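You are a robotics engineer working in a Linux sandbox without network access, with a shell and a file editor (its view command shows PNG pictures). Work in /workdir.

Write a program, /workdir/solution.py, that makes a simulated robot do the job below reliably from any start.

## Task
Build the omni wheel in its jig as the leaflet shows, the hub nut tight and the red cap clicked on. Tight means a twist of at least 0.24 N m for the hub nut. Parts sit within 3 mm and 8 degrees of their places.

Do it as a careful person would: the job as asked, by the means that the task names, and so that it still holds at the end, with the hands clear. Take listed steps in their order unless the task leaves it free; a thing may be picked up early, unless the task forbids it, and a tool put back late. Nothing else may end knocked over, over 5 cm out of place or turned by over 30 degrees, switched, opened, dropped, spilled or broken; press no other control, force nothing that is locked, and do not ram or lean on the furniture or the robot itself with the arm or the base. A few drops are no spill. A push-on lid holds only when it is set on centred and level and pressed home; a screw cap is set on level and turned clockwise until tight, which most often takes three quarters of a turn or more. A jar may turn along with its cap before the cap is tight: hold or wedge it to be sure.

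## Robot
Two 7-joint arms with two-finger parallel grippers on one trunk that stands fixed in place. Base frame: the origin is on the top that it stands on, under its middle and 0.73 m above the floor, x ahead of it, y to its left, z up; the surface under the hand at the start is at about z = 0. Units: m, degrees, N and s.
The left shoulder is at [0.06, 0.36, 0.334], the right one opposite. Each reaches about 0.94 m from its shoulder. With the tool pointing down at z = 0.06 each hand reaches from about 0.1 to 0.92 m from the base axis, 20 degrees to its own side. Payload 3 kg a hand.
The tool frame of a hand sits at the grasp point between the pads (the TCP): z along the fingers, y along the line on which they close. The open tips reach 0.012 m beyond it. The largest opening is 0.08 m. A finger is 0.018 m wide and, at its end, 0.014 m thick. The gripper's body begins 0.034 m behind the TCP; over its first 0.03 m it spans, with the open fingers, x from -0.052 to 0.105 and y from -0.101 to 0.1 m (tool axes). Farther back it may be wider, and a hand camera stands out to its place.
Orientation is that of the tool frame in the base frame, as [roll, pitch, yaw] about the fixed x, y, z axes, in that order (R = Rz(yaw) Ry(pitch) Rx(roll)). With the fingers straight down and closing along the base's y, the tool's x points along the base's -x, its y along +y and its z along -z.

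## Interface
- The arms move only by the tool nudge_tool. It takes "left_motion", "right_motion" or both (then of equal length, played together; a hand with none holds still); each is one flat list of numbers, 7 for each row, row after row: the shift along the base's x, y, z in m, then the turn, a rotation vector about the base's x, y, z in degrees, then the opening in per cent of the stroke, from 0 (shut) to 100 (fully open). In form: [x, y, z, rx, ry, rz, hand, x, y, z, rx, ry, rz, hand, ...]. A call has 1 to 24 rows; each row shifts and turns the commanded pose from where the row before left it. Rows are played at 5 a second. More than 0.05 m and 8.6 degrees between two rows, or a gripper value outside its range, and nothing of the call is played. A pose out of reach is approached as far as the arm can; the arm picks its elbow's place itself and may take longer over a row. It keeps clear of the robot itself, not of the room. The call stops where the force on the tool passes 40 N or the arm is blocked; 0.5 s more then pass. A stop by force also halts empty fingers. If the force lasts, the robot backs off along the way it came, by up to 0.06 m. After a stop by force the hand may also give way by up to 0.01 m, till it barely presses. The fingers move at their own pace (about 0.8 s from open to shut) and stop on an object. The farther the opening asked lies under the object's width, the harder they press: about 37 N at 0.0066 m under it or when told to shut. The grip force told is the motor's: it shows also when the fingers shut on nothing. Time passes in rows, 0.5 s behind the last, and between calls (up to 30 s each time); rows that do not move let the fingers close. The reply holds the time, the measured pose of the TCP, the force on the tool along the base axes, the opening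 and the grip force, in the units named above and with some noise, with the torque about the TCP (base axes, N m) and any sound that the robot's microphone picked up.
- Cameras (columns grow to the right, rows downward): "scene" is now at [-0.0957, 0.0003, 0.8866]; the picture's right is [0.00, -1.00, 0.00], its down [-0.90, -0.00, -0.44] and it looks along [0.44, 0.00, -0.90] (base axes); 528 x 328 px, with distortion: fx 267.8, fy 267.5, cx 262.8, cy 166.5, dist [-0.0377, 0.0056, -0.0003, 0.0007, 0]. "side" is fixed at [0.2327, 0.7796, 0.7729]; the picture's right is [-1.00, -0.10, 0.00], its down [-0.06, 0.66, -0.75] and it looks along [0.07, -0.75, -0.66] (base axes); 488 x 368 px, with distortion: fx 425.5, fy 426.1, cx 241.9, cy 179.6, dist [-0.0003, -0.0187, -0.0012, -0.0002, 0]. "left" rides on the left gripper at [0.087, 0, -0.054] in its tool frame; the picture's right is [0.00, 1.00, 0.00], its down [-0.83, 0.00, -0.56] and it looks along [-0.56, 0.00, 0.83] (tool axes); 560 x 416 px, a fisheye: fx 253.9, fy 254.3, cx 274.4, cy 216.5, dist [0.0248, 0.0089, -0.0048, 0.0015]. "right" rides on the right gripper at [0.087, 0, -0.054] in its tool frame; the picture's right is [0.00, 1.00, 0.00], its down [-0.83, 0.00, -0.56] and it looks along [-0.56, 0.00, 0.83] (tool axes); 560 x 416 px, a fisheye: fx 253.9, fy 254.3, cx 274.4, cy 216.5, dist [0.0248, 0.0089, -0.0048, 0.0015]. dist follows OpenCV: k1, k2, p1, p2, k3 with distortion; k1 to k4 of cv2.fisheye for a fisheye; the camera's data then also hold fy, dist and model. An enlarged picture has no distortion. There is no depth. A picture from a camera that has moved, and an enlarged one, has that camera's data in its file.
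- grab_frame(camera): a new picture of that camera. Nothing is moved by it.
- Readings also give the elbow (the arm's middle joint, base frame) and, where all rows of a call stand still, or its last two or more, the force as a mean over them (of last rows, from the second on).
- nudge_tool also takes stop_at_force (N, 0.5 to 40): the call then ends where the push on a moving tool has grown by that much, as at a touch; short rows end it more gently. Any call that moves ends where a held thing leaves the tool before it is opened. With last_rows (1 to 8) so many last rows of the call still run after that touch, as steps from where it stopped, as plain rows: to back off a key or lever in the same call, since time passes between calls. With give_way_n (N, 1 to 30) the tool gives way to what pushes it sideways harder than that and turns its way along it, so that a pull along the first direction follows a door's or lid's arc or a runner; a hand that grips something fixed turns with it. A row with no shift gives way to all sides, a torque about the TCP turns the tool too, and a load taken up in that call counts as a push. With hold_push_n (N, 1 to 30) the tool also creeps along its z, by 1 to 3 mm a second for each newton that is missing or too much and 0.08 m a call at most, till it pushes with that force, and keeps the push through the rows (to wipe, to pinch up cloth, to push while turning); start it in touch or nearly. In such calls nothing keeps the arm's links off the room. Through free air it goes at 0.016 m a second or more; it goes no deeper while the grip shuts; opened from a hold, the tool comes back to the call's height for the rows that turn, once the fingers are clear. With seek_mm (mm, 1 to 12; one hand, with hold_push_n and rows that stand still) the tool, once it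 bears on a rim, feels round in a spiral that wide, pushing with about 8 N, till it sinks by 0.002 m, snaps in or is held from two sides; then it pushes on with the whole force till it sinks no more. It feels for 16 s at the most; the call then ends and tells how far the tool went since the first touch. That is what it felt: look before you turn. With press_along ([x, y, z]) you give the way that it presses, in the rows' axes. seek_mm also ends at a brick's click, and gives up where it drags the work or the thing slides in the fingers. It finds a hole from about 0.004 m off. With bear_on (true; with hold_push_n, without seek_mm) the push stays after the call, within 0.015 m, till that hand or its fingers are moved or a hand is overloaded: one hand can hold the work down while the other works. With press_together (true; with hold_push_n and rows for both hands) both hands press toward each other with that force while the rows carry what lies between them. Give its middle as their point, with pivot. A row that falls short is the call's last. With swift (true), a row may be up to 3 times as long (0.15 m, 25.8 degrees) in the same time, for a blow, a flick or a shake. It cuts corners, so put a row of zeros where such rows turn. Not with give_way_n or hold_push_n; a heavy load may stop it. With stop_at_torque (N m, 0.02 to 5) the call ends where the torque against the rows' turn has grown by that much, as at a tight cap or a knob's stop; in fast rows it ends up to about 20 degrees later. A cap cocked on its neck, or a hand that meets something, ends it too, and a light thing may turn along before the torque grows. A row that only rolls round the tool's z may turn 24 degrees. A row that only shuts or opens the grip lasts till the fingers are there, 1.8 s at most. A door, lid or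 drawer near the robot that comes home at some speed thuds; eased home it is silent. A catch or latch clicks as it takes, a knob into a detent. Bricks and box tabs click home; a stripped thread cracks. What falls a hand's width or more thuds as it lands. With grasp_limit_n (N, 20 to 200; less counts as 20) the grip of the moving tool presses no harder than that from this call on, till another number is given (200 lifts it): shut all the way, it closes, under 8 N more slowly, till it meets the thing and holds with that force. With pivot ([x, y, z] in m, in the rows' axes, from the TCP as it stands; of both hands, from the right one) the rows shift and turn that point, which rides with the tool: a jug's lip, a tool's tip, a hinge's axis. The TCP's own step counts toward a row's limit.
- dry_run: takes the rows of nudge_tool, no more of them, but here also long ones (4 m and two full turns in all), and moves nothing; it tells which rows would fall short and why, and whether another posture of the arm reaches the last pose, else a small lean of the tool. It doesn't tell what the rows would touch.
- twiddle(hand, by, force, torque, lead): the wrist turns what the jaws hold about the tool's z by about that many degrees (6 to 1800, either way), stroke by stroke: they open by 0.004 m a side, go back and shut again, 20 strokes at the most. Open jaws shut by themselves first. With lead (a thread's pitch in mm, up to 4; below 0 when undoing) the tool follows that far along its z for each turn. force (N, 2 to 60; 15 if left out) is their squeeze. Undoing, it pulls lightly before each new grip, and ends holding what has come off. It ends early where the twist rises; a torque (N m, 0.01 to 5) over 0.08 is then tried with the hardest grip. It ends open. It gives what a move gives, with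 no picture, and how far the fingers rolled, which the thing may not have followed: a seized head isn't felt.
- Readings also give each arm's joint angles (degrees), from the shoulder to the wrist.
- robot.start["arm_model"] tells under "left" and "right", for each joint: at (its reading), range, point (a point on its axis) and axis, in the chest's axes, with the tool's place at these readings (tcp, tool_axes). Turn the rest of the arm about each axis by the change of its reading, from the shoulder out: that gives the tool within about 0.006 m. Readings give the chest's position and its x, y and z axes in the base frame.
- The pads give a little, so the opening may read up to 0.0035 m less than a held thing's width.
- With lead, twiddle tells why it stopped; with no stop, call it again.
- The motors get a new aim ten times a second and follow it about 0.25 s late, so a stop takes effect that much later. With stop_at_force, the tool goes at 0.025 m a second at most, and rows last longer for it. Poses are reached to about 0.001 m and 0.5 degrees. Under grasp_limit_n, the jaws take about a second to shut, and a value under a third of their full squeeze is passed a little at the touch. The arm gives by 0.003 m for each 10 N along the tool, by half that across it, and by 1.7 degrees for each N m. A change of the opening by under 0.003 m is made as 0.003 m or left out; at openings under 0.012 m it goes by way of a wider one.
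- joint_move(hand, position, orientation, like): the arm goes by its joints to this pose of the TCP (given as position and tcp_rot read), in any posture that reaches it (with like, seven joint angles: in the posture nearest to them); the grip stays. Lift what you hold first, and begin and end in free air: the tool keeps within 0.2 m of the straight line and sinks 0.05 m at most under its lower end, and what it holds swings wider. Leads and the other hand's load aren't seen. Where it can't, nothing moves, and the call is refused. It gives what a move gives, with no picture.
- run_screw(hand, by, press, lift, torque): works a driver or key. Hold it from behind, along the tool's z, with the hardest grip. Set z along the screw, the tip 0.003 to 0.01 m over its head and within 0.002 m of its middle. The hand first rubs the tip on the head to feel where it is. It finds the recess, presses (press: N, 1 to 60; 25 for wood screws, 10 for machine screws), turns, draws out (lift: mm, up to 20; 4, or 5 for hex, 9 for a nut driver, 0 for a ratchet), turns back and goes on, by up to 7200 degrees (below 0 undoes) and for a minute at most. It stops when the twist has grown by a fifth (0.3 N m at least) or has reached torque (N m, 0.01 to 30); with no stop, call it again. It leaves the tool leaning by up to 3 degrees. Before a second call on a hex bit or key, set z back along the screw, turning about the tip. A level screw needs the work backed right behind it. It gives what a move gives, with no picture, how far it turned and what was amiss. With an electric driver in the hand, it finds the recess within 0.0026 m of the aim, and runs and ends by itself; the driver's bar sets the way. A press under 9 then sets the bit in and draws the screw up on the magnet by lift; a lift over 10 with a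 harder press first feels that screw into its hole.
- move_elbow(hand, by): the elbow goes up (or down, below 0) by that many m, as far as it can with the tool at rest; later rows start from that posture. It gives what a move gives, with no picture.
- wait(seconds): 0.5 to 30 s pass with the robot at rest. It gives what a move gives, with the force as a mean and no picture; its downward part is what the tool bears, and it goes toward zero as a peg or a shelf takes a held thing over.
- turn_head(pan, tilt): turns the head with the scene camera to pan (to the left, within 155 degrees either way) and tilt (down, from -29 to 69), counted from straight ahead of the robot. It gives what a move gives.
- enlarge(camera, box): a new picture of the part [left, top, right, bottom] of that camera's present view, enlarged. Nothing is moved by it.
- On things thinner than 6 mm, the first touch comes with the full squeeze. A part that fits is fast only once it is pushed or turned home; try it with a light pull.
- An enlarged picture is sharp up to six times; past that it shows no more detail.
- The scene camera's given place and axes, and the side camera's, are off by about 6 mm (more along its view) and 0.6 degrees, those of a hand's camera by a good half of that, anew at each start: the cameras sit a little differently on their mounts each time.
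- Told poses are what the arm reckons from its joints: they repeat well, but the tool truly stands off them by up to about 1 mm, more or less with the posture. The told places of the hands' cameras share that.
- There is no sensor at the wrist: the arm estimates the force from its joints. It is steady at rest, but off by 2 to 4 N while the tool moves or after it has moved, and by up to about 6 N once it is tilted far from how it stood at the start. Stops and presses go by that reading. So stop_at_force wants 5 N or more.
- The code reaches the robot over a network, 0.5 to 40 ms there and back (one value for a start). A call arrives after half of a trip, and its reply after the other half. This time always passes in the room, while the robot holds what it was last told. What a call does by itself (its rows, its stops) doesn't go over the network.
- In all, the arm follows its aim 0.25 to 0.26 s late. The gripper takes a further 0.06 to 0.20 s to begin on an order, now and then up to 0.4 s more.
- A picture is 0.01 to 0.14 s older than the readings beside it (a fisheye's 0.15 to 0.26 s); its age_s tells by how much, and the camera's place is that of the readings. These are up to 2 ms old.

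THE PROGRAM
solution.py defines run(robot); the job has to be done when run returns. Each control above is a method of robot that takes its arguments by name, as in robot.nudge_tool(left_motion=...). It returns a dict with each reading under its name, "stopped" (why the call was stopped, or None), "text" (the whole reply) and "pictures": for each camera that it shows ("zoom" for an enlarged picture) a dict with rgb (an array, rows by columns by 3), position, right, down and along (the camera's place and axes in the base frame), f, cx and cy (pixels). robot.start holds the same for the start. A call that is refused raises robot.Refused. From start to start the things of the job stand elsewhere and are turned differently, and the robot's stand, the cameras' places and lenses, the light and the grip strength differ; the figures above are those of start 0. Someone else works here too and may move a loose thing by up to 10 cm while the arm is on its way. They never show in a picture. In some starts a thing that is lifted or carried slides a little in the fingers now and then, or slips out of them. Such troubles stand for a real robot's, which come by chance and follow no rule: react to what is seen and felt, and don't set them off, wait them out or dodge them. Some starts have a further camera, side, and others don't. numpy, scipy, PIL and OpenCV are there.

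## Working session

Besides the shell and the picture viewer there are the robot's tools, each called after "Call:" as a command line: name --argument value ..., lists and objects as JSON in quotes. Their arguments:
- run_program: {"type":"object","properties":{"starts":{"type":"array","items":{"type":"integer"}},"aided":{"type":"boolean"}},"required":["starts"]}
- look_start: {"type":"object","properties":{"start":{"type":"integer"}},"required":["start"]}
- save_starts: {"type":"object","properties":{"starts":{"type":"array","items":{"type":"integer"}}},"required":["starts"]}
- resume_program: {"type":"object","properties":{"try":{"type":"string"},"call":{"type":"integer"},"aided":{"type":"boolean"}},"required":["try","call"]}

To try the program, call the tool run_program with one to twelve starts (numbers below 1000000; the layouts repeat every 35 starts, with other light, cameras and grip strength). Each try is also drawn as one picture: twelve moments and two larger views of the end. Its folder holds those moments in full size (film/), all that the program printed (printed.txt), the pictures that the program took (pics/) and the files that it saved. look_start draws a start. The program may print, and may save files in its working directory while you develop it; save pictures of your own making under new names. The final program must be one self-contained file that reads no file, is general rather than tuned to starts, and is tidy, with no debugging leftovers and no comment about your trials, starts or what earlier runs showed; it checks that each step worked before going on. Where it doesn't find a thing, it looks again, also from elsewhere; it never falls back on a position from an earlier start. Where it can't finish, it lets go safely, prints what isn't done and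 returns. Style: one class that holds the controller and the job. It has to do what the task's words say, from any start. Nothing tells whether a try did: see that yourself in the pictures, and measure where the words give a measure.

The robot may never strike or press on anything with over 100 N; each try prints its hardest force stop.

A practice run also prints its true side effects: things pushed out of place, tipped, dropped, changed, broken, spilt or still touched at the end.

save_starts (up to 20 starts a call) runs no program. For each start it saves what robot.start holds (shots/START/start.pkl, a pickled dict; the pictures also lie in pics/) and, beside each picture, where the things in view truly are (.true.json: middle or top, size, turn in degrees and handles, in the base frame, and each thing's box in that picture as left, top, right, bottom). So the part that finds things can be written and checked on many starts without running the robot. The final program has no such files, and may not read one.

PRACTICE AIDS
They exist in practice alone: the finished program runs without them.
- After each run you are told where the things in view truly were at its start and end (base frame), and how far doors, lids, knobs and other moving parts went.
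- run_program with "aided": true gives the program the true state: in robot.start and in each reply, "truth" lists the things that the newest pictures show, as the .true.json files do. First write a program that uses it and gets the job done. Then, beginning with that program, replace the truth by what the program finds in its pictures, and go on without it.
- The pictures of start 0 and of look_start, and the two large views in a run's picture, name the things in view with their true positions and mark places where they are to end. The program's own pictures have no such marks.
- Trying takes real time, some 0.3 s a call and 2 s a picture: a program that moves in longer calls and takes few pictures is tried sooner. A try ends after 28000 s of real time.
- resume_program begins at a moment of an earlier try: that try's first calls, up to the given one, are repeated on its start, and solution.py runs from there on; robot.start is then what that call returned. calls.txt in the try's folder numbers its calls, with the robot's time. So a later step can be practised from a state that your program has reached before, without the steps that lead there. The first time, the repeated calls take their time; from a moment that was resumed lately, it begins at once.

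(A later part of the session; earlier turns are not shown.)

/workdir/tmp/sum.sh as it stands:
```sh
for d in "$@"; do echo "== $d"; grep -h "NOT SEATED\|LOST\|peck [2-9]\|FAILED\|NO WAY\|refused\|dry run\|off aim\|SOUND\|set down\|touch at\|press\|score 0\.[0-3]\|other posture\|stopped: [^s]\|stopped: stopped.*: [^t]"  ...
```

Call:
run_program --starts '[34,30,24,3,4,83,84,86,87,88,90,91]'

```text
start 34: the program ran to its end; ended at 479 s after 386 calls; force stops 0; side effects: none; picture: runs/021_start34/film.png
truly, at the start (base frame, m): wheel hub middle [0.45, 0.069, 0.046], turned 96.0 degrees; roller carrier middle [0.118, 0.143, 0.008], turned 94.0 degrees; wheel roller middle [0.211, -0.13, 0.02], turned -113.0 degrees; wheel roller middle [0.191, -0.178, 0.02], turned -113.0 degrees; wheel roller middle [0.17, -0.226, 0.02], turned -113.0 degrees; wheel roller middle [0.15, -0.274, 0.02], turned -113.0 degrees; carrier cover middle [0.402, 0.226, 0.01], turned -88.0 degrees; roller carrier middle [0.244, 0.354, 0.008], turned 124.0 degrees; wheel roller middle [0.281, -0.16, 0.02], turned -113.0 degrees; wheel roller middle [0.261, -0.208, 0.02], turned -113.0 degrees; wheel roller middle [0.24, -0.256, 0.02], turned -113.0 degrees; wheel roller middle [0.22, -0.303, 0.02], turned -113.0 degrees; carrier cover middle [0.413, 0.38, 0.01], turned -28.0 degrees; hub nut middle [0.209, 0.106, 0.011], turned 8.0 degrees; hub cap middle [0.357, -0.315, 0.007], turned 83.0 degrees; wheel leaflet middle [0.606, -0.04, 0.133], turned -91.0 degrees
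truly, at the end (base frame, m): wheel hub middle [0.33, 0.0, 0.054], turned 90.0 degrees; roller carrier middle [0.331, 0.0, 0.026], turned 90.0 degrees; wheel roller middle [0.33, 0.042, 0.031], turned -90.0 degrees; wheel roller middle [0.331, -0.041, 0.031], turned -90.0 degrees; wheel roller middle [0.302, -0.03, 0.067], turned -134.0 degrees; wheel roller middle [0.15, -0.274, 0.02], turned -113.0 degrees; carrier cover middle [0.33, 0.0, 0.044], turned -90.0 degrees; roller carrier middle [0.33, 0.0, 0.062], turned 46.0 degrees; wheel roller middle [0.372, 0.001, 0.031], turned 0.0 degrees; wheel roller middle [0.289, -0.001, 0.031], turned -180.0 degrees; wheel roller middle [0.3, 0.029, 0.067], turned -44.0 degrees; wheel roller middle [0.36, -0.029, 0.067], turned 136.0 degrees; carrier cover middle [0.413, 0.38, 0.01], turned -28.0 degrees; hub nut middle [0.209, 0.106, 0.011], turned 8.0 degrees; hub cap middle [0.357, -0.315, 0.007], turned 83.0 degrees
Stopped: no hand reaches the part. Not done: roller 4 of the yellow carrier, yellow cover, nut, cap.

start 30: the program ran to its end; ended at 801 s after 539 calls; force stops 0; side effects: none; picture: runs/021_start30/film.png
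truly, at the start (base frame, m): wheel hub middle [0.363, -0.063, 0.046], turned 94.0 degrees; roller carrier middle [0.059, 0.14, 0.008], turned 143.0 degrees; wheel roller middle [0.197, -0.115, 0.02], turned -83.0 degrees; wheel roller middle [0.203, -0.167, 0.02], turned -83.0 degrees; wheel roller middle [0.209, -0.218, 0.02], turned -83.0 degrees; wheel roller middle [0.215, -0.27, 0.02], turned -83.0 degrees; carrier cover middle [0.296, 0.242, 0.01], turned 115.0 degrees; roller carrier middle [0.282, 0.474, 0.008], turned 130.0 degrees; wheel roller middle [0.272, -0.106, 0.02], turned -83.0 degrees; wheel roller middle [0.278, -0.158, 0.02], turned -83.0 degrees; wheel roller middle [0.284, -0.209, 0.02], turned -83.0 degrees; wheel roller middle [0.29, -0.261, 0.02], turned -83.0 degrees; carrier cover middle [0.467, 0.378, 0.01], turned 123.0 degrees; hub nut middle [0.174, 0.133, 0.011], turned 96.0 degrees; hub cap middle [0.322, -0.35, 0.007], turned -117.0 degrees; wheel leaflet middle [0.567, -0.014, 0.133], turned -98.0 degrees
truly, at the end (base frame, m): wheel hub middle [0.28, 0.05, 0.054], turned 90.0 degrees; roller carrier middle [0.28, 0.05, 0.026], turned 89.0 degrees; wheel roller middle [0.322, 0.049, 0.031], turned 0.0 degrees; wheel roller middle [0.281, 0.092, 0.031], turned -91.0 degrees; wheel roller middle [0.251, 0.079, 0.066], turned -45.0 degrees; wheel roller middle [0.251, 0.02, 0.066], turned 45.0 degrees; carrier cover middle [0.28, 0.05, 0.044], turned 89.0 degrees; roller carrier middle [0.28, 0.05, 0.062], turned -135.0 degrees; wheel roller middle [0.238, 0.05, 0.031], turned 0.0 degrees; wheel roller middle [0.28, 0.008, 0.031], turned -91.0 degrees; wheel roller middle [0.31, 0.019, 0.066], turned -45.0 degrees; wheel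 roller middle [0.31, 0.079, 0.066], turned -135.0 degrees; carrier cover middle [0.28, 0.05, 0.08], turned 45.0 degrees; hub nut middle [0.28, 0.05, 0.1], turned 69.0 degrees; hub cap middle [0.28, 0.05, 0.11], turned -101.0 degrees
The wheel is built; the nut bore a twist of 0.38 N m.

start 24: the program ran to its end; ended at 1177 s after 848 calls; force stops 0; side effects: none; picture: runs/021_start24/film.png
truly, at the start (base frame, m): wheel hub middle [0.442, -0.131, 0.046], turned -2.0 degrees; roller carrier middle [0.159, 0.067, 0.008], turned 83.0 degrees; wheel roller middle [0.184, -0.188, 0.02], turned -80.0 degrees; wheel roller middle [0.193, -0.24, 0.02], turned -80.0 degrees; wheel roller middle [0.202, -0.291, 0.02], turned -80.0 degrees; wheel roller middle [0.211, -0.342, 0.02], turned -80.0 degrees; carrier cover middle [0.389, 0.169, 0.01], turned 128.0 degrees; roller carrier middle [0.147, 0.228, 0.008], turned -166.0 degrees; wheel roller middle [0.259, -0.175, 0.02], turned -80.0 degrees; wheel roller middle [0.268, -0.227, 0.02], turned -80.0 degrees; wheel roller middle [0.277, -0.278, 0.02], turned -80.0 degrees; wheel roller middle [0.285, -0.329, 0.02], turned -80.0 degrees; carrier cover middle [0.442, 0.328, 0.01], turned 138.0 degrees; hub nut middle [0.166, -0.054, 0.011], turned 133.0 degrees; hub cap middle [0.274, -0.1, 0.007], turned -129.0 degrees; wheel leaflet middle [0.615, -0.099, 0.133], turned -82.0 degrees
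truly, at the end (base frame, m): wheel hub middle [0.33, 0.0, 0.054], turned -1.0 degrees; roller carrier middle [0.33, 0.0, 0.026], turned 89.0 degrees; wheel roller middle [0.288, 0.0, 0.031], turned -1.0 degrees; wheel roller middle [0.301, 0.03, 0.066], turned 133.0 degrees; wheel roller middle [0.3, -0.029, 0.066], turned 43.0 degrees; wheel roller middle [0.359, -0.03, 0.066], turned -47.0 degrees; carrier cover middle [0.33, 0.0, 0.044], turned 89.0 degrees; roller carrier middle [0.33, 0.0, 0.062], turned -137.0 degrees; wheel roller middle [0.372, 0.0, 0.031], turned -1.0 degrees; wheel roller middle [0.331, 0.042, 0.031], turned -91.0 degrees; wheel roller middle [0.33, -0.041, 0.031], turned 89.0 degrees; wheel roller middle [0.361, 0.028, 0.066], turned -137.0 degrees; carrier cover middle [0.33, 0.0, 0.08], turned 43.0 degrees; hub nut middle [0.33, 0.0, 0.1], turned 139.0 degrees; hub cap middle [0.34, 0.14, 0.007], turned -149.0 degrees
Stopped: all tries with the cap failed. Not done: cap.

start 3: the program ran to its end; ended at 1191 s after 848 calls; force stops 0; side effects: none; picture: runs/021_start3/film.png
truly, at the start (base frame, m): wheel hub middle [0.303, -0.471, 0.046], turned 101.0 degrees; roller carrier middle [0.196, -0.02, 0.008], turned -151.0 degrees; wheel roller middle [0.259, -0.23, 0.02], turned -93.0 degrees; wheel roller middle [0.256, -0.282, 0.02], turned -93.0 degrees; wheel roller middle [0.254, -0.334, 0.02], turned -93.0 degrees; wheel roller middle [0.251, -0.386, 0.02], turned -93.0 degrees; carrier cover middle [0.335, 0.052, 0.01], turned -1.0 degrees; roller carrier middle [0.158, 0.227, 0.008], turned -154.0 degrees; wheel roller middle [0.335, -0.234, 0.02], turned -93.0 degrees; wheel roller middle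 [0.332, -0.286, 0.02], turned -93.0 degrees; wheel roller middle [0.329, -0.338, 0.02], turned -93.0 degrees; wheel roller middle [0.326, -0.39, 0.02], turned -93.0 degrees; carrier cover middle [0.44, 0.208, 0.01], turned 127.0 degrees; hub nut middle [0.148, -0.24, 0.011], turned 6.0 degrees; hub cap middle [0.451, -0.394, 0.007], turned -10.0 degrees; wheel leaflet middle [0.626, -0.117, 0.133], turned -87.0 degrees
truly, at the end (base frame, m): wheel hub middle [0.33, -0.1, 0.054], turned -1.0 degrees; roller carrier middle [0.33, -0.1, 0.026], turned -92.0 degrees; wheel roller middle [0.328, -0.142, 0.031], turned -92.0 degrees; wheel roller middle [0.331, -0.059, 0.031], turned -92.0 degrees; wheel roller middle [0.3, -0.129, 0.066], turned -137.0 degrees; wheel roller middle [0.358, -0.131, 0.066], turned -47.0 degrees; carrier cover middle [0.33, -0.1, 0.044], turned -2.0 degrees; roller carrier middle [0.33, -0.1, 0.062], turned 133.0 degrees; wheel roller middle [0.288, -0.099, 0.031], turned 179.0 degrees; wheel roller middle [0.371, -0.101, 0.031], turned -2.0 degrees; wheel roller middle [0.361, -0.071, 0.066], turned -137.0 degrees; wheel roller middle [0.301, -0.07, 0.066], turned -47.0 degrees; carrier cover middle [0.33, -0.1, 0.08], turned 44.0 degrees; hub nut middle [0.33, -0.1, 0.1], turned 11.0 degrees; hub cap middle [0.341, 0.04, 0.007], turned 33.0 degrees
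truly, parts that move: second left window handle turns from 0 (shut) to 90 (open) degrees: 0 at the start, 0 to 0 on the way, 0 at the end
Stopped: all tries with the cap failed. Not done: cap.

start 4: the program ran to its end; ended at 1078 s after 749 calls; force stops 0; side effects: none; picture: runs/021_start4/film.png
truly, at the start (base frame, m): wheel hub middle [0.131, -0.245, 0.046], turned 166.0 degrees; roller carrier middle [0.182, 0.109, 0.008], turned -166.0 degrees; wheel roller middle [0.278, -0.305, 0.02], turned -103.0 degrees; wheel roller middle [0.266, -0.355, 0.02], turned -103.0 degrees; wheel roller middle [0.254, -0.406, 0.02], turned -103.0 degrees; wheel roller middle [0.242, -0.456, 0.02], turned -103.0 degrees; carrier cover middle [0.341, 0.06, 0.01], turned -168.0 degrees; roller carrier middle [0.217, 0.251, 0.008], turned 24.0 degrees; wheel roller middle [0.352, -0.322, 0.02], turned -103.0 degrees; wheel roller middle [0.34, -0.373, 0.02], turned -103.0 degrees; wheel roller middle [0.328, -0.423, 0.02], turned -103.0 degrees; wheel roller middle [0.316, -0.474, 0.02], turned -103.0 degrees; carrier cover middle [0.376, 0.206, 0.01], turned 152.0 degrees; hub nut middle [0.16, -0.155, 0.011], turned -156.0 degrees; hub cap middle [0.415, -0.376, 0.007], turned -91.0 degrees; roller holder middle [0.297, -0.39, 0.011], turned -103.0 degrees
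truly, at the end (base frame, m): wheel hub middle [0.28, -0.15, 0.054], turned -1.0 degrees; roller carrier middle [0.28, -0.15, 0.026], turned 89.0 degrees; wheel roller middle [0.322, -0.151, 0.031], turned -1.0 degrees; wheel roller middle [0.238, -0.149, 0.031], turned 179.0 degrees; wheel roller middle [0.308, -0.18, 0.066], turned -46.0 degrees; wheel roller middle [0.249, -0.178, 0.066], turned -136.0 degrees; carrier cover middle [0.28, -0.15, 0.044], turned 179.0 degrees; roller carrier middle [0.28, -0.15, 0.062], turned -46.0 degrees; wheel roller middle [0.278, -0.191, 0.031], turned -91.0 degrees; wheel roller middle [0.28, -0.108, 0.031], turned 89.0 degrees; wheel roller middle [0.31, -0.121, 0.066], turned -136.0 degrees; wheel roller middle [0.251, -0.12, 0.066], turned 134.0 degrees; carrier cover middle [0.28, -0.15, 0.08], turned 134.0 degrees; hub nut middle [0.28, -0.15, 0.1], turned -164.0 degrees; hub cap middle [0.28, -0.15, 0.11], turned -23.0 degrees
The wheel is built; the nut bore a twist of 0.42 N m.

start 83: the program ran to its end; ended at 1231 s after 967 calls; force stops 0; side effects: none; picture: runs/021_start83/film.png
truly, at the start (base frame, m): wheel hub middle [0.414, -0.498, 0.046], turned -132.0 degrees; roller carrier middle [0.4, 0.048, 0.008], turned 57.0 degrees; wheel roller middle [0.321, -0.224, 0.02], turned -94.0 degrees; wheel roller middle [0.317, -0.275, 0.02], turned -94.0 degrees; wheel roller middle [0.314, -0.327, 0.02], turned -94.0 degrees; wheel roller middle [0.31, -0.379, 0.02], turned -94.0 degrees; carrier cover middle [0.161, -0.07, 0.01], turned 169.0 degrees; roller carrier middle [0.245, 0.267, 0.008], turned 26.0 degrees; wheel roller middle [0.397, -0.229, 0.02], turned -94.0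 degrees; wheel roller middle [0.393, -0.281, 0.02], turned -94.0 degrees; wheel roller middle [0.39, -0.333, 0.02], turned -94.0 degrees; wheel roller middle [0.386, -0.384, 0.02], turned -94.0 degrees; carrier cover middle [0.532, 0.197, 0.01], turned 88.0 degrees; hub nut middle [0.454, -0.14, 0.011], turned -171.0 degrees; hub cap middle [0.524, -0.48, 0.007], turned 175.0 degrees; wheel leaflet middle [0.616, -0.152, 0.133], turned -83.0 degrees
truly, at the end (base frame, m): wheel hub middle [0.33, -0.1, 0.054], turned -90.0 degrees; roller carrier middle [0.33, -0.099, 0.026], turned 90.0 degrees; wheel roller middle [0.321, -0.223, 0.02], turned -93.0 degrees; wheel roller middle [0.33, -0.141, 0.031], turned -90.0 degrees; wheel roller middle [0.316, -0.326, 0.02], turned -93.0 degrees; wheel roller middle [0.3, -0.129, 0.067], turned -135.0 degrees; carrier cover middle [0.33, -0.099, 0.044], turned -180.0 degrees; roller carrier middle [0.33, -0.099, 0.062], turned -45.0 degrees; wheel roller middle [0.373, -0.099, 0.031], turned -180.0 degrees; wheel roller middle [0.331, -0.058, 0.031], turned -90.0 degrees; wheel roller middle [0.289, -0.1, 0.031], turned 0.0 degrees; wheel roller middle [0.301, -0.069, 0.067], turned -45.0 degrees; carrier cover middle [0.532, 0.197, 0.01], turned 88.0 degrees; hub nut middle [0.454, -0.14, 0.011], turned -171.0 degrees; hub cap middle [0.524, -0.48, 0.007], turned 175.0 degrees
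truly, parts that move: second left window handle turns from 0 (shut) to 90 (open) degrees: 0 at the start, 0 to 0 on the way, 0 at the end
Stopped: all tries with the roller 2 of the yellow carrier failed. Not done: roller 2 of the yellow carrier, roller 3 of the yellow carrier, roller 4 of the yellow carrier, yellow cover, nut, cap.

start 84: the program ran to its end; ended at 810 s after 556 calls; force stops 0; side effects: none; picture: runs/021_start84/film.png
truly, at the start (base frame, m): wheel hub middle [0.548, 0.097, 0.046], turned -133.0 degrees; roller carrier middle [0.26, -0.172, 0.008], turned 164.0 degrees; wheel roller middle [0.623, -0.148, 0.02], turned 0.0 degrees; wheel roller middle [0.675, -0.148, 0.02], turned 0.0 degrees; wheel roller middle [0.727, -0.148, 0.02], turned 0.0 degrees; wheel roller middle [0.779, -0.148, 0.02], turned 0.0 degrees; carrier cover middle [0.436, -0.164, 0.01], turned 109.0 degrees; roller carrier middle [0.067, -0.115, 0.008], turned 173.0 degrees; wheel roller middle [0.622, -0.072, 0.02], turned 0.0 degrees; wheel roller middle [0.674, -0.072, 0.02], turned 0.0 degrees; wheel roller middle [0.726, -0.072, 0.02], turned 0.0 degrees; wheel roller middle [0.778, -0.072, 0.02], turned 0.0 degrees; carrier cover middle [0.256, 0.078, 0.01], turned 93.0 degrees; hub nut middle [0.547, -0.193, 0.011], turned 172.0 degrees; hub cap middle [0.711, 0.024, 0.007], turned 177.0 degrees; wheel leaflet middle [0.541, 0.268, 0.133], turned -3.0 degrees
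truly, at the end (base frame, m): wheel hub middle [0.45, -0.02, 0.054], turned -91.0 degrees; roller carrier middle [0.45, -0.02, 0.026], turned 178.0 degrees; wheel roller middle [0.452, 0.022, 0.031], turned 88.0 degrees; wheel roller middle [0.408, -0.018, 0.031], turned 178.0 degrees; wheel roller middle [0.42, -0.05, 0.066], turned 45.0 degrees; wheel roller middle [0.48, -0.049, 0.066], turned -45.0 degrees; carrier cover middle [0.45, -0.02, 0.044], turned 87.0 degrees; roller carrier middle [0.45, -0.02, 0.062], turned -135.0 degrees; wheel roller middle [0.448, -0.062, 0.031], turned -92.0 degrees; wheel roller middle [0.492, -0.022, 0.031], turned -2.0 degrees; wheel roller middle [0.421, 0.009, 0.066], turned -45.0 degrees; wheel roller middle [0.479, 0.009, 0.066], turned 45.0 degrees; carrier cover middle [0.45, -0.02, 0.08], turned 45.0 degrees; hub nut middle [0.45, -0.02, 0.1], turned 166.0 degrees; hub cap middle [0.45, -0.02, 0.11], turned -168.0 degrees; second left window handle middle [0.141, 0.579, 0.447], turned to 0.0 degrees (shut 0.0, open 90.0)
truly, parts that move: second left window handle turns from 0 (shut) to 90 (open) degrees: 0 at the start, 0 to 0 on the way, 0 at the end
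The wheel is built; the nut bore a twist of 0.49 N m.

start 86: the program ran to its end; ended at 1167 s after 864 calls; force stops 0; side effects: none; picture: runs/021_start86/film.png
truly, at the start (base frame, m): wheel hub middle [0.456, -0.263, 0.046], turned 80.0 degrees; roller carrier middle [0.138, -0.061, 0.008], turned 33.0 degrees; wheel roller middle [0.257, -0.247, 0.02], turned -90.0 degrees; wheel roller middle [0.257, -0.299, 0.02], turned -90.0 degrees; wheel roller middle [0.257, -0.351, 0.02], turned -90.0 degrees; wheel roller middle [0.257, -0.403, 0.02], turned -90.0 degrees; carrier cover middle [0.412, 0.096, 0.01], turned 28.0 degrees; roller carrier middle [0.214, 0.118, 0.008], turned -129.0 degrees; wheel roller middle [0.333, -0.247, 0.02], turned -90.0 degrees; wheel roller middle [0.333, -0.299, 0.02], turned -90.0 degrees; wheel roller middle [0.333, -0.351, 0.02], turned -90.0 degrees; wheel roller middle [0.333, -0.403, 0.02], turned -90.0 degrees; carrier cover middle [0.611, 0.16, 0.01], turned -130.0 degrees; hub nut middle [0.181, -0.207, 0.011], turned -44.0 degrees; hub cap middle [0.441, -0.195, 0.007], turned 96.0 degrees; roller holder middle [0.295, -0.325, 0.011], turned -90.0 degrees
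truly, at the end (base frame, m): wheel hub middle [0.33, -0.1, 0.054], turned 89.0 degrees; roller carrier middle [0.33, -0.1, 0.026], turned 88.0 degrees; wheel roller middle [0.329, -0.142, 0.031], turned -92.0 degrees; wheel roller middle [0.331, -0.058, 0.031], turned -92.0 degrees; wheel roller middle [0.359, -0.13, 0.066], turned -47.0 degrees; wheel roller middle [0.299, -0.128, 0.066], turned 43.0 degrees; carrier cover middle [0.33, -0.1, 0.044], turned -2.0 degrees; roller carrier middle [0.33, -0.1, 0.062], turned -137.0 degrees; wheel roller middle [0.289, -0.098, 0.031], turned 178.0 degrees; wheel roller middle [0.373, -0.102, 0.031], turned -2.0 degrees; wheel roller middle [0.36, -0.072, 0.066], turned -137.0 degrees; wheel roller middle [0.301, -0.069, 0.066], turned 133.0 degrees; carrier cover middle [0.33, -0.1, 0.08], turned -137.0 degrees; hub nut middle [0.33, -0.1, 0.1], turned -63.0 degrees; hub cap middle [0.321, 0.04, 0.007], turned 146.0 degrees
Stopped: all tries with the cap failed. Not done: cap.

start 87: the program ran to its end; ended at 116 s after 82 calls; force stops 0; side effects: none; picture: runs/021_start87/film.png
truly, at the start (base frame, m): wheel hub middle [0.146, -0.257, 0.046], turned -34.0 degrees; roller carrier middle [0.142, 0.091, 0.008], turned 16.0 degrees; wheel roller middle [0.264, -0.023, 0.02], turned -95.0 degrees; wheel roller middle [0.259, -0.075, 0.02], turned -95.0 degrees; wheel roller middle [0.255, -0.127, 0.02], turned -95.0 degrees; wheel roller middle [0.251, -0.179, 0.02], turned -95.0 degrees; carrier cover middle [0.395, 0.274, 0.01], turned 169.0 degrees; roller carrier middle [0.236, 0.294, 0.008], turned -3.0 degrees; wheel roller middle [0.339, -0.029, 0.02], turned -95.0 degrees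; wheel roller middle [0.335, -0.081, 0.02], turned -95.0 degrees; wheel roller middle [0.331, -0.133, 0.02], turned -95.0 degrees; wheel roller middle [0.327, -0.185, 0.02], turned -95.0 degrees; carrier cover middle [0.371, 0.46, 0.01], turned -28.0 degrees; hub nut middle [0.448, -0.093, 0.011], turned 105.0 degrees; hub cap middle [0.172, -0.083, 0.007], turned 73.0 degrees; wheel leaflet middle [0.62, 0.041, 0.133], turned -98.0 degrees
truly, at the end (base frame, m): wheel hub middle [0.147, -0.257, 0.046], turned -34.0 degrees; roller carrier middle [0.142, 0.091, 0.008], turned 16.0 degrees; wheel roller middle [0.264, -0.023, 0.02], turned -95.0 degrees; wheel roller middle [0.259, -0.075, 0.02], turned -95.0 degrees; wheel roller middle [0.255, -0.127, 0.02], turned -95.0 degrees; wheel roller middle [0.251, -0.179, 0.02], turned -95.0 degrees; carrier cover middle [0.395, 0.274, 0.01], turned 169.0 degrees; roller carrier middle [0.236, 0.294, 0.008], turned -3.0 degrees; wheel roller middle [0.339, -0.029, 0.02], turned -95.0 degrees; wheel roller middle [0.335, -0.081, 0.02], turned -95.0 degrees; wheel roller middle [0.331, -0.133, 0.02], turned -95.0 degrees; wheel roller middle [0.327, -0.185, 0.02], turned -95.0 degrees; carrier cover middle [0.371, 0.46, 0.01], turned -28.0 degrees; hub nut middle [0.448, -0.093, 0.011], turned 105.0 degrees; hub cap middle [0.172, -0.083, 0.007], turned 73.0 degrees
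Stopped: there is no free place for the hub. Not done: hub, blue carrier, roller 1 of the blue carrier, roller 2 of the blue carrier, roller 3 of the blue carrier, roller 4 of the blue carrier, blue cover, yellow carrier, roller 1 of the yellow carrier, roller 2 of the yellow carrier, roller 3 of the yellow carrier, roller 4 of the yellow carrier, yellow cover, nut, cap.

start 88: the program ran to its end; ended at 1002 s after 688 calls; force stops 0; side effects: none; picture: runs/021_start88/film.png
truly, at the start (base frame, m): wheel hub middle [0.429, -0.161, 0.046], turned -55.0 degrees; roller carrier middle [0.181, 0.043, 0.008], turned -100.0 degrees; wheel roller middle [0.261, -0.114, 0.02], turned -92.0 degrees; wheel roller middle [0.26, -0.166, 0.02], turned -92.0 degrees; wheel roller middle [0.258, -0.218, 0.02], turned -92.0 degrees; wheel roller middle [0.256, -0.27, 0.02], turned -92.0 degrees; carrier cover middle [0.315, 0.246, 0.01], turned -42.0 degrees; roller carrier middle [0.24, 0.402, 0.008], turned -152.0 degrees; wheel roller middle [0.337, -0.117, 0.02], turned -92.0 degrees; wheel roller middle [0.335, -0.169, 0.02], turned -92.0 degrees; wheel roller middle [0.334, -0.221, 0.02], turned -92.0 degrees; wheel roller middle [0.332, -0.272, 0.02], turned -92.0 degrees; carrier cover middle [0.491, 0.221, 0.01], turned 12.0 degrees; hub nut middle [0.355, 0.103, 0.011], turned -177.0 degrees; hub cap middle [0.326, -0.386, 0.007], turned 26.0 degrees; wheel leaflet middle [0.611, -0.095, 0.133], turned -97.0 degrees
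truly, at the end (base frame, m): wheel hub middle [0.33, 0.0, 0.054], turned -1.0 degrees; roller carrier middle [0.33, 0.0, 0.026], turned -91.0 degrees; wheel roller middle [0.33, -0.041, 0.031], turned -91.0 degrees; wheel roller middle [0.371, 0.0, 0.031], turned -1.0 degrees; wheel roller middle [0.36, 0.03, 0.066], turned -136.0 degrees; wheel roller middle [0.3, -0.029, 0.066], turned -136.0 degrees; carrier cover middle [0.33, 0.0, 0.044], turned -91.0 degrees; roller carrier middle [0.33, 0.0, 0.062], turned -46.0 degrees; wheel roller middle [0.331, 0.042, 0.031], turned -91.0 degrees; wheel roller middle [0.288, 0.001, 0.031], turned -1.0 degrees; wheel roller middle [0.359, -0.03, 0.066], turned -46.0 degrees; wheel roller middle [0.302, 0.031, 0.066], turned -46.0 degrees; carrier cover middle [0.33, 0.0, 0.08], turned -46.0 degrees; hub nut middle [0.33, 0.0, 0.1], turned 131.0 degrees; hub cap middle [0.33, 0.0, 0.11], turned 42.0 degrees
The wheel is built; the nut bore a twist of 0.46 N m.

start 90: the program ran to its end; ended at 853 s after 569 calls; force stops 0; side effects: none; picture: runs/021_start90/film.png
truly, at the start (base frame, m): wheel hub middle [0.446, -0.103, 0.046], turned 93.0 degrees; roller carrier middle [0.168, 0.145, 0.008], turned -61.0 degrees; wheel roller middle [0.231, -0.053, 0.02], turned -114.0 degrees; wheel roller middle [0.21, -0.1, 0.02], turned -114.0 degrees; wheel roller middle [0.19, -0.148, 0.02], turned -114.0 degrees; wheel roller middle [0.169, -0.196, 0.02], turned -114.0 degrees; carrier cover middle [0.328, 0.257, 0.01], turned 14.0 degrees; roller carrier middle [0.224, 0.414, 0.008], turned 2.0 degrees; wheel roller middle [0.301, -0.083, 0.02], turned -114.0 degrees; wheel roller middle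 [0.28, -0.131, 0.02], turned -114.0 degrees; wheel roller middle [0.259, -0.179, 0.02], turned -114.0 degrees; wheel roller middle [0.238, -0.226, 0.02], turned -114.0 degrees; carrier cover middle [0.379, 0.484, 0.01], turned -22.0 degrees; hub nut middle [0.416, -0.18, 0.011], turned -87.0 degrees; hub cap middle [0.569, -0.17, 0.007], turned -145.0 degrees; wheel leaflet middle [0.609, 0.109, 0.133], turned -86.0 degrees
truly, at the end (base frame, m): wheel hub middle [0.33, 0.1, 0.054], turned 89.0 degrees; roller carrier middle [0.33, 0.1, 0.026], turned -91.0 degrees; wheel roller middle [0.33, 0.141, 0.031], turned -90.0 degrees; wheel roller middle [0.33, 0.058, 0.031], turned -91.0 degrees; wheel roller middle [0.301, 0.13, 0.066], turned -46.0 degrees; wheel roller middle [0.359, 0.07, 0.066], turned -46.0 degrees; carrier cover middle [0.33, 0.1, 0.044], turned -1.0 degrees; roller carrier middle [0.33, 0.1, 0.062], turned 44.0 degrees; wheel roller middle [0.372, 0.1, 0.031], turned 179.0 degrees; wheel roller middle [0.288, 0.1, 0.031], turned 179.0 degrees; wheel roller middle [0.36, 0.129, 0.066], turned -136.0 degrees; wheel roller middle [0.3, 0.071, 0.066], turned -136.0 degrees; carrier cover middle [0.33, 0.1, 0.08], turned -46.0 degrees; hub nut middle [0.33, 0.1, 0.1], turned -102.0 degrees; hub cap middle [0.33, 0.1, 0.11], turned -119.0 degrees
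The wheel is built; the nut bore a twist of 0.44 N m.

start 91: the program ran to its end; ended at 860 s after 596 calls; force stops 0; side effects: none; picture: runs/021_start91/film.png
truly, at the start (base frame, m): wheel hub middle [0.453, 0.039, 0.046], turned -118.0 degrees; roller carrier middle [0.104, 0.122, 0.008], turned 43.0 degrees; wheel roller middle [0.202, -0.139, 0.02], turned -90.0 degrees; wheel roller middle [0.203, -0.191, 0.02], turned -90.0 degrees; wheel roller middle [0.203, -0.243, 0.02], turned -90.0 degrees; wheel roller middle [0.203, -0.295, 0.02], turned -90.0 degrees; carrier cover middle [0.327, 0.163, 0.01], turned 89.0 degrees; roller carrier middle [0.193, 0.301, 0.008], turned -94.0 degrees; wheel roller middle [0.278, -0.139, 0.02], turned -90.0 degrees; wheel roller middle [0.279, -0.191, 0.02], turned -90.0 degrees; wheel roller middle [0.279, -0.243, 0.02], turned -90.0 degrees; wheel roller middle [0.279, -0.295, 0.02], turned -90.0 degrees; carrier cover middle [0.478, 0.284, 0.01], turned 21.0 degrees; hub nut middle [0.395, -0.142, 0.011], turned 75.0 degrees; hub cap middle [0.458, -0.043, 0.007], turned 117.0 degrees; wheel leaflet middle [0.602, -0.074, 0.133], turned -93.0 degrees
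truly, at the end (base frame, m): wheel hub middle [0.33, 0.0, 0.054], turned -90.0 degrees; roller carrier middle [0.33, 0.0, 0.026], turned 0.0 degrees; wheel roller middle [0.33, -0.042, 0.031], turned -90.0 degrees; wheel roller middle [0.36, 0.03, 0.066], turned -135.0 degrees; wheel roller middle [0.301, -0.029, 0.066], turned -135.0 degrees; wheel roller middle [0.361, -0.03, 0.066], turned -45.0 degrees; carrier cover middle [0.33, 0.0, 0.044], turned 90.0 degrees; roller carrier middle [0.33, 0.0, 0.062], turned -135.0 degrees; wheel roller middle [0.33, 0.042, 0.031], turned -90.0 degrees; wheel roller middle [0.289, 0.0, 0.031], turned 180.0 degrees; wheel roller middle [0.372, 0.0, 0.031], turned 0.0 degrees; wheel roller middle [0.301, 0.03, 0.066], turned -45.0 degrees; carrier cover middle [0.33, 0.0, 0.08], turned -45.0 degrees; hub nut middle [0.33, 0.0, 0.1], turned 46.0 degrees; hub cap middle [0.33, 0.0, 0.11], turned 117.0 degrees
The wheel is built; the nut bore a twist of 0.30 N m.
```

```bash
cd /workdir; tail -60 runs/021_start3/log.txt | cut -c1-220
```

```text
1046.5 pick cap right (340.0 40.0 15.0 | -180.0 0.0 -135.3) [55 18.7 -0 139.2 0 22.1 10.3] 0.28
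1050.4    see cap (340.1 40.1 -0.0 | 0.0 0.0 44.7) off [0.2 -0 -0 0 0 -0] score 0.73 cover 1.00
1055.3    see cap (340.0 40.3 0.5 | 0.0 -0.0 44.7) off [0.1 0.2 0.5 0 -0 0] score 0.71 cover 1.00
1056.6    gap 24.90 27.60
1059.1 fit cap right (329.8 -100.1 118.5 | -180.0 0.0 -148.6) [43.9 -10 -0 160.6 -0 29.4 12.5] 0.18
1059.1      via right (343.7 -29.9 160.0 | -179.6 0.1 -141.9)
1063.0    see cap (328.5 -100.9 145.0 | -0.1 2.4 31.7) off [-1.6 0.2 1.8 -0.1 2.3 0] score 0.59 cover 0.74
1063.0 set down cap (340.0 40.0 0.0 | 0.0 0.0 0.0) [55 18.7 -0 139.2 0 22.1 10] 0.23
1066.5    see cap (339.6 40.3 60.4 | 0.3 -0.3 45.6) off [1.2 0.2 -0.8 0.3 -2.6 0] score 0.69 cover 0.82
1072.1      stopped: stopped in row 13 (right hand): touch
1074.4 pick cap right (340.0 40.0 15.0 | -180.0 0.0 -134.5) [54 18.7 0.9 139.2 -0.7 22.1 10] 0.28
1078.3    see cap (338.5 41.5 0.2 | 0.0 0.0 45.5) off [0 2.2 0.2 0 0 -0] score 0.74 cover 1.00
1083.2    see cap (338.4 41.6 0.5 | 0.0 -0.0 45.5) off [-0 0.1 0.3 0 -0 0] score 0.71 cover 1.00
1084.9    gap 24.90 27.70
1087.4 fit cap right (329.8 -100.1 118.5 | -180.0 0.0 -148.6) [43.9 -10 -0 160.6 -0 29.4 12.5] 0.18
1087.4      via right (343.1 -29.4 160.0 | -179.7 0.1 -141.5)
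1091.3    see cap (328.1 -100.9 144.4 | -0.1 2.5 31.4) off [-1.6 0.8 1.3 0.1 2.6 0] score 0.57 cover 0.84
1091.3 set down cap (340.0 40.0 0.0 | 0.0 0.0 0.0) [55 18.7 -0 139.2 0 22.1 10] 0.23
1091.3      via right (343.5 -29.7 160.0 | -179.7 0.1 -141.8)
1095.7    see cap (339.5 40.1 60.1 | 0.1 -0.2 44.9) off [1.7 0 -1 0 -2.7 0] score 0.71 cover 0.85
1101.3      stopped: stopped in row 13 (right hand): touch
1103.4 pick cap right (340.0 40.0 15.0 | -180.0 0.0 -135.2) [55 18.7 -0 139.2 0 22.1 10.2] 0.28
1107.3    see cap (340.0 39.9 0.1 | 0.0 0.0 44.8) off [-0.1 -0.1 0.1 0 0 -0] score 0.74 cover 1.00
1112.2    see cap (340.1 40.3 0.7 | 0.0 -0.0 44.8) off [0.4 0.2 0.6 0 -0 -0] score 0.70 cover 1.00
1113.5    gap 24.90 27.90
1115.9 fit cap right (329.8 -100.1 118.5 | -180.0 0.0 -148.6) [43.9 -10 -0 160.6 -0 29.4 12.5] 0.18
1115.9      via right (343.5 -30.1 160.0 | -179.7 0.1 -141.9)
1119.8    see cap (328.2 -100.8 145.1 | 0.2 2.3 31.2) off [-1.5 0.7 1.8 0.1 2.5 0] score 0.58 cover 0.83
1119.8 set down cap (320.0 40.0 0.0 | 0.0 0.0 0.0) [57 17.5 0 141.4 -0 21.1 12] 0.23
1119.8      via right (334.3 -29.6 160.0 | -179.8 0.1 -141.9)
1124.1    see cap (319.5 40.5 60.5 | 0.1 0.0 44.9) off [1.9 0.4 -0.7 0.1 -2.7 0] score 0.70 cover 0.82
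1129.5      stopped: stopped in row 12 (right hand): touch
1131.8 pick cap right (320.0 40.0 15.0 | -180.0 0.0 -135.2) [55.4 17.5 1.4 141.4 -1.2 21.1 13] 0.28
1135.7    see cap (320.1 40.8 0.0 | 0.0 0.0 44.8) off [0.6 0.5 0 0 0 -0] score 0.73 cover 1.00
1140.6    see cap (320.4 40.8 0.5 | 0.0 -0.0 44.8) off [0.2 -0.2 0.5 0 -0 0] score 0.72 cover 1.00
1142.2    gap 24.90 28.10
1144.7 fit cap right (329.8 -100.1 118.5 | -180.0 0.0 -148.6) [43.9 -10 -0 160.6 -0 29.4 12.5] 0.18
1144.7      via right (320.2 40.5 110.0 | -179.9 -0.1 -135.0)
1148.4    see cap (328.1 -100.6 145.2 | -0.1 2.3 31.4) off [-2.1 0.6 1.4 -0 2.5 -0] score 0.57 cover 0.81
1148.4 set down cap (340.0 40.0 0.0 | 0.0 0.0 0.0) [55 18.7 -0 139.2 0 22.1 10] 0.23
1151.9    see cap (338.7 39.1 61.3 | -0.1 2.4 45.0) off [0.4 0.1 -0 0.2 -0.2 -0] score 0.58 cover 0.83
1157.2      stopped: stopped in row 12 (right hand): touch
1159.3 pick cap right (340.0 40.0 15.0 | -180.0 0.0 -135.1) [55 18.7 -0 139.2 0 22.1 10.1] 0.28
1163.3    see cap (341.0 40.6 0.1 | 0.0 0.0 44.9) off [1.1 -0.3 0.1 0 0 -0] score 0.72 cover 1.00
1168.2    see cap (340.8 40.8 0.5 | 0.0 -0.0 44.9) off [0.1 0.3 0.4 0 -0 0] score 0.70 cover 1.00
1169.4    gap 24.90 28.20
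1171.9 fit cap right (329.8 -100.1 118.5 | -180.0 0.0 -148.6) [43.9 -10 -0 160.6 -0 29.4 12.5] 0.18
1171.9      via right (343.7 -29.8 160.0 | -179.7 0.1 -141.7)
1175.8    see cap (329.0 -100.6 144.8 | -0.1 2.7 31.3) off [-1.1 0.6 1.4 -0.1 2.4 -0] score 0.55 cover 0.84
1175.8 set down cap (340.0 40.0 0.0 | 0.0 0.0 0.0) [55 18.7 -0 139.2 0 22.1 10] 0.23
1179.4    see cap (339.1 39.2 61.7 | 0.0 2.4 44.9) off [-0.3 -0.1 0.3 0.1 -0.2 0] score 0.56 cover 0.84
1184.6      stopped: stopped in row 12 (right hand): touch
1186.7 FAILED all tries with the cap failed Traceback (most recent call last):
  File "solution.py", line 1575, in build
    self.do_step(to_do[0])
    ~~~~~~~~~~~~^^^^^^^^^^
  File "solution.py", line 1554, in do_step
    raise RuntimeError(f"all tries with the {step.title} failed")
RuntimeError: all tries with the cap failed
```

```bash
cd /workdir && bash tmp/sum.sh runs/021_start{87,34,91,30} | grep -v refused | head -80; tail -30 runs/021_start87/log.txt | cut -c1-200
```

```text
== runs/021_start87
  89.8      dry run: left hand would fall short: row 3, 4 (row 3: the arm would meet the robot's body; short by 0.007 m and 0.0 degrees; no clear posture reaches the last
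 104.2 FAILED there is no free place for the hub Traceback (most recent call last):
== runs/021_start34
 294.6      other posture left [53 -0.2 -0.1 146.7 0 33.5 -36.2] [36.6 0 16.5 146.6 0 33.5 -35.8]
 459.9      dry run: right hand would fall short: row 2, 3, 4, 5 (row 2: the arm would meet the robot's body; short by 0.008 m and 0.0 degrees; no clear posture reaches t
 473.1      NO WAY left [7.5 34.7 60.7 140.1 14.1 -28.2 101.8] [15.8 59.4 66.8 130.4 12.1 -18.9 103]
 473.1 FAILED no hand reaches the part Traceback (most recent call last):
== runs/021_start91
 322.1 set down yellow carrier (300.0 260.0 0.0 | 0.0 0.0 0.0) [59.1 61.8 11.2 57.8 -2.8 79.7 22] 0.25
 326.1    see yellow carrier (299.9 263.0 50.3 | 0.2 11.1 -0.2) off [0 3 -10.4 0.1 10.9 -0.2] score 0.33 cover 1.00
 351.8    see hub (330.2 -0.8 8.1 | -0.1 0.1 -2.5) off [0.1 -0.9 -0.1 -0.1 -0.1 -2.1] score 0.39 cover 0.51
 488.4 set down roller 5 (280.1 -295.5 18.6 | -0.1 0.2 90.1) [51.8 49 20 84.6 3.9 56.3 -116] 0.35
 548.2      other posture left [53 -0.2 0.1 146.8 -0 33.4 8] [40.2 -0.2 12.8 146.9 -0.2 33.3 8]
 587.0    touch at 8.50 [-0.9 1.5 1.3]
 635.5      off aim (329.4 0.7 110.1 | 179.9 -0.1 149.6) (332.2 1.5 109.7 | -179.9 0.0 -132.5) .6161]
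 753.5      stopped: the twist at the wrist rose to the torque asked for
 852.6      SOUND heard: snap snap
 852.6    press 0.41 [-6.7 6.6 29.3]
== runs/021_start30
 346.9    peck 2 height 0.65 err [-0.1 0.1] [0.7 0.4 -0.5]
 449.9      other posture left [63.8 29.8 10.9 125.5 -6.3 -6.3 -185] [63.4 29.9 9.7 125 -17 -6.1 -175.5]
 513.7    peck 2 height 16.76 err [-0.5 -0.4] [-0.8 -0.8 -0.6]
 519.5    peck 3 height 0.21 err [-0.5 -0.8] [-1.5 0.1 -0.1]
 552.8    touch at 9.02 [0 1.3 2.1]
 730.3      stopped: the twist at the wrist rose to the torque asked for
 793.4      SOUND heard: snap snap
 793.4    press -0.18 [-6.4 5.4 26.5]
   chi [2.2 1.  1.7 0.6]
  46.5 calibrated left [1.8 1.2 -3.6 0.1 0.2 0.1] (330.2 100.4 0.0 | 0.0 0.0 0.1)
  59.3    see jig (329.2 94.4 -8.6 | 0.2 0.4 -0.2) off [-1 -6 -8.6 0.2 0.4 -0.3] score 0.88 cover 1.00
  63.7    see jig (325.0 100.7 -7.6 | 0.0 -0.5 -0.1) off [-4.2 6.3 -7.6 0 -0.5 0.1] score 0.88 cover 1.00
  69.8    see jig (334.9 103.0 -8.1 | -0.5 0.1 -0.2) off [9.9 2.4 -8.1 -0.5 0.1 -0.1] score 0.83 cover 1.00
  73.8    see jig (333.7 95.8 -7.8 | -0.1 0.8 -0.4) off [-1.3 -7.2 -7.8 -0.1 0.8 -0.2] score 0.87 cover 1.00
   chi [1.6 1.  0.5 1.2]
  73.8 calibrated right [-0.1 -1.3 -9.9 -0.4 0.2 0.2] (330.4 99.9 0.0 | 0.0 0.0 -0.2)
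  75.1 dump 0
  75.1 STEP hub
  75.1 pick hub left (146.4 -253.6 70.4 | 180.0 20.0 55.6) [48.8 28.8 31.6 122.6 1.1 18.9 -50] 4.37
  88.9    see hub (147.2 -256.5 0.2 | -0.1 0.0 56.6) off [-1.9 -2.3 0.2 -0.1 0 1] score 0.79 cover 1.00
  89.8      dry run: left hand would fall short: row 3, 4 (row 3: the arm would meet the robot's body; short by 0.007 m and 0.0 degrees; no clear posture reaches the last pose from here; it does with 
  90.6 pick hub left (147.2 -256.5 65.2 | 179.9 35.0 56.5) [29.6 39.3 49.3 127.3 1.8 3.9 -59] 7.90
  90.6      via left (145.6 -253.9 160.0 | -179.4 26.9 56.3)
  95.5    see hub (146.6 -256.9 -0.7 | 0.0 0.0 56.2) off [-0.6 0.3 -0.9 0.1 0 -0.4] score 0.80 cover 1.00
 100.4    see hub (146.7 -256.9 -0.8 | -0.1 -0.0 -124.0) off [0 0.1 -0.1 -0.1 0 -0.2] score 0.74 cover 1.00
 101.7    gap 15.70 24.90
 104.2 FAILED there is no free place for the hub Traceback (most recent call last):
  File "solution.py", line 1575, in build
    self.do_step(to_do[0])
    ~~~~~~~~~~~~^^^^^^^^^^
  File "solution.py", line 1551, in do_step
    self.set_down(way.hand)
    ~~~~~~~~~~~~~^^^^^^^^^^
  File "solution.py", line 1348, in set_down
    raise RuntimeError(f"there is no free place for the {part.name}")
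RuntimeError: there is no free place for the hub

 107.5      stopped: stopped in row 4 (left hand): touch
```

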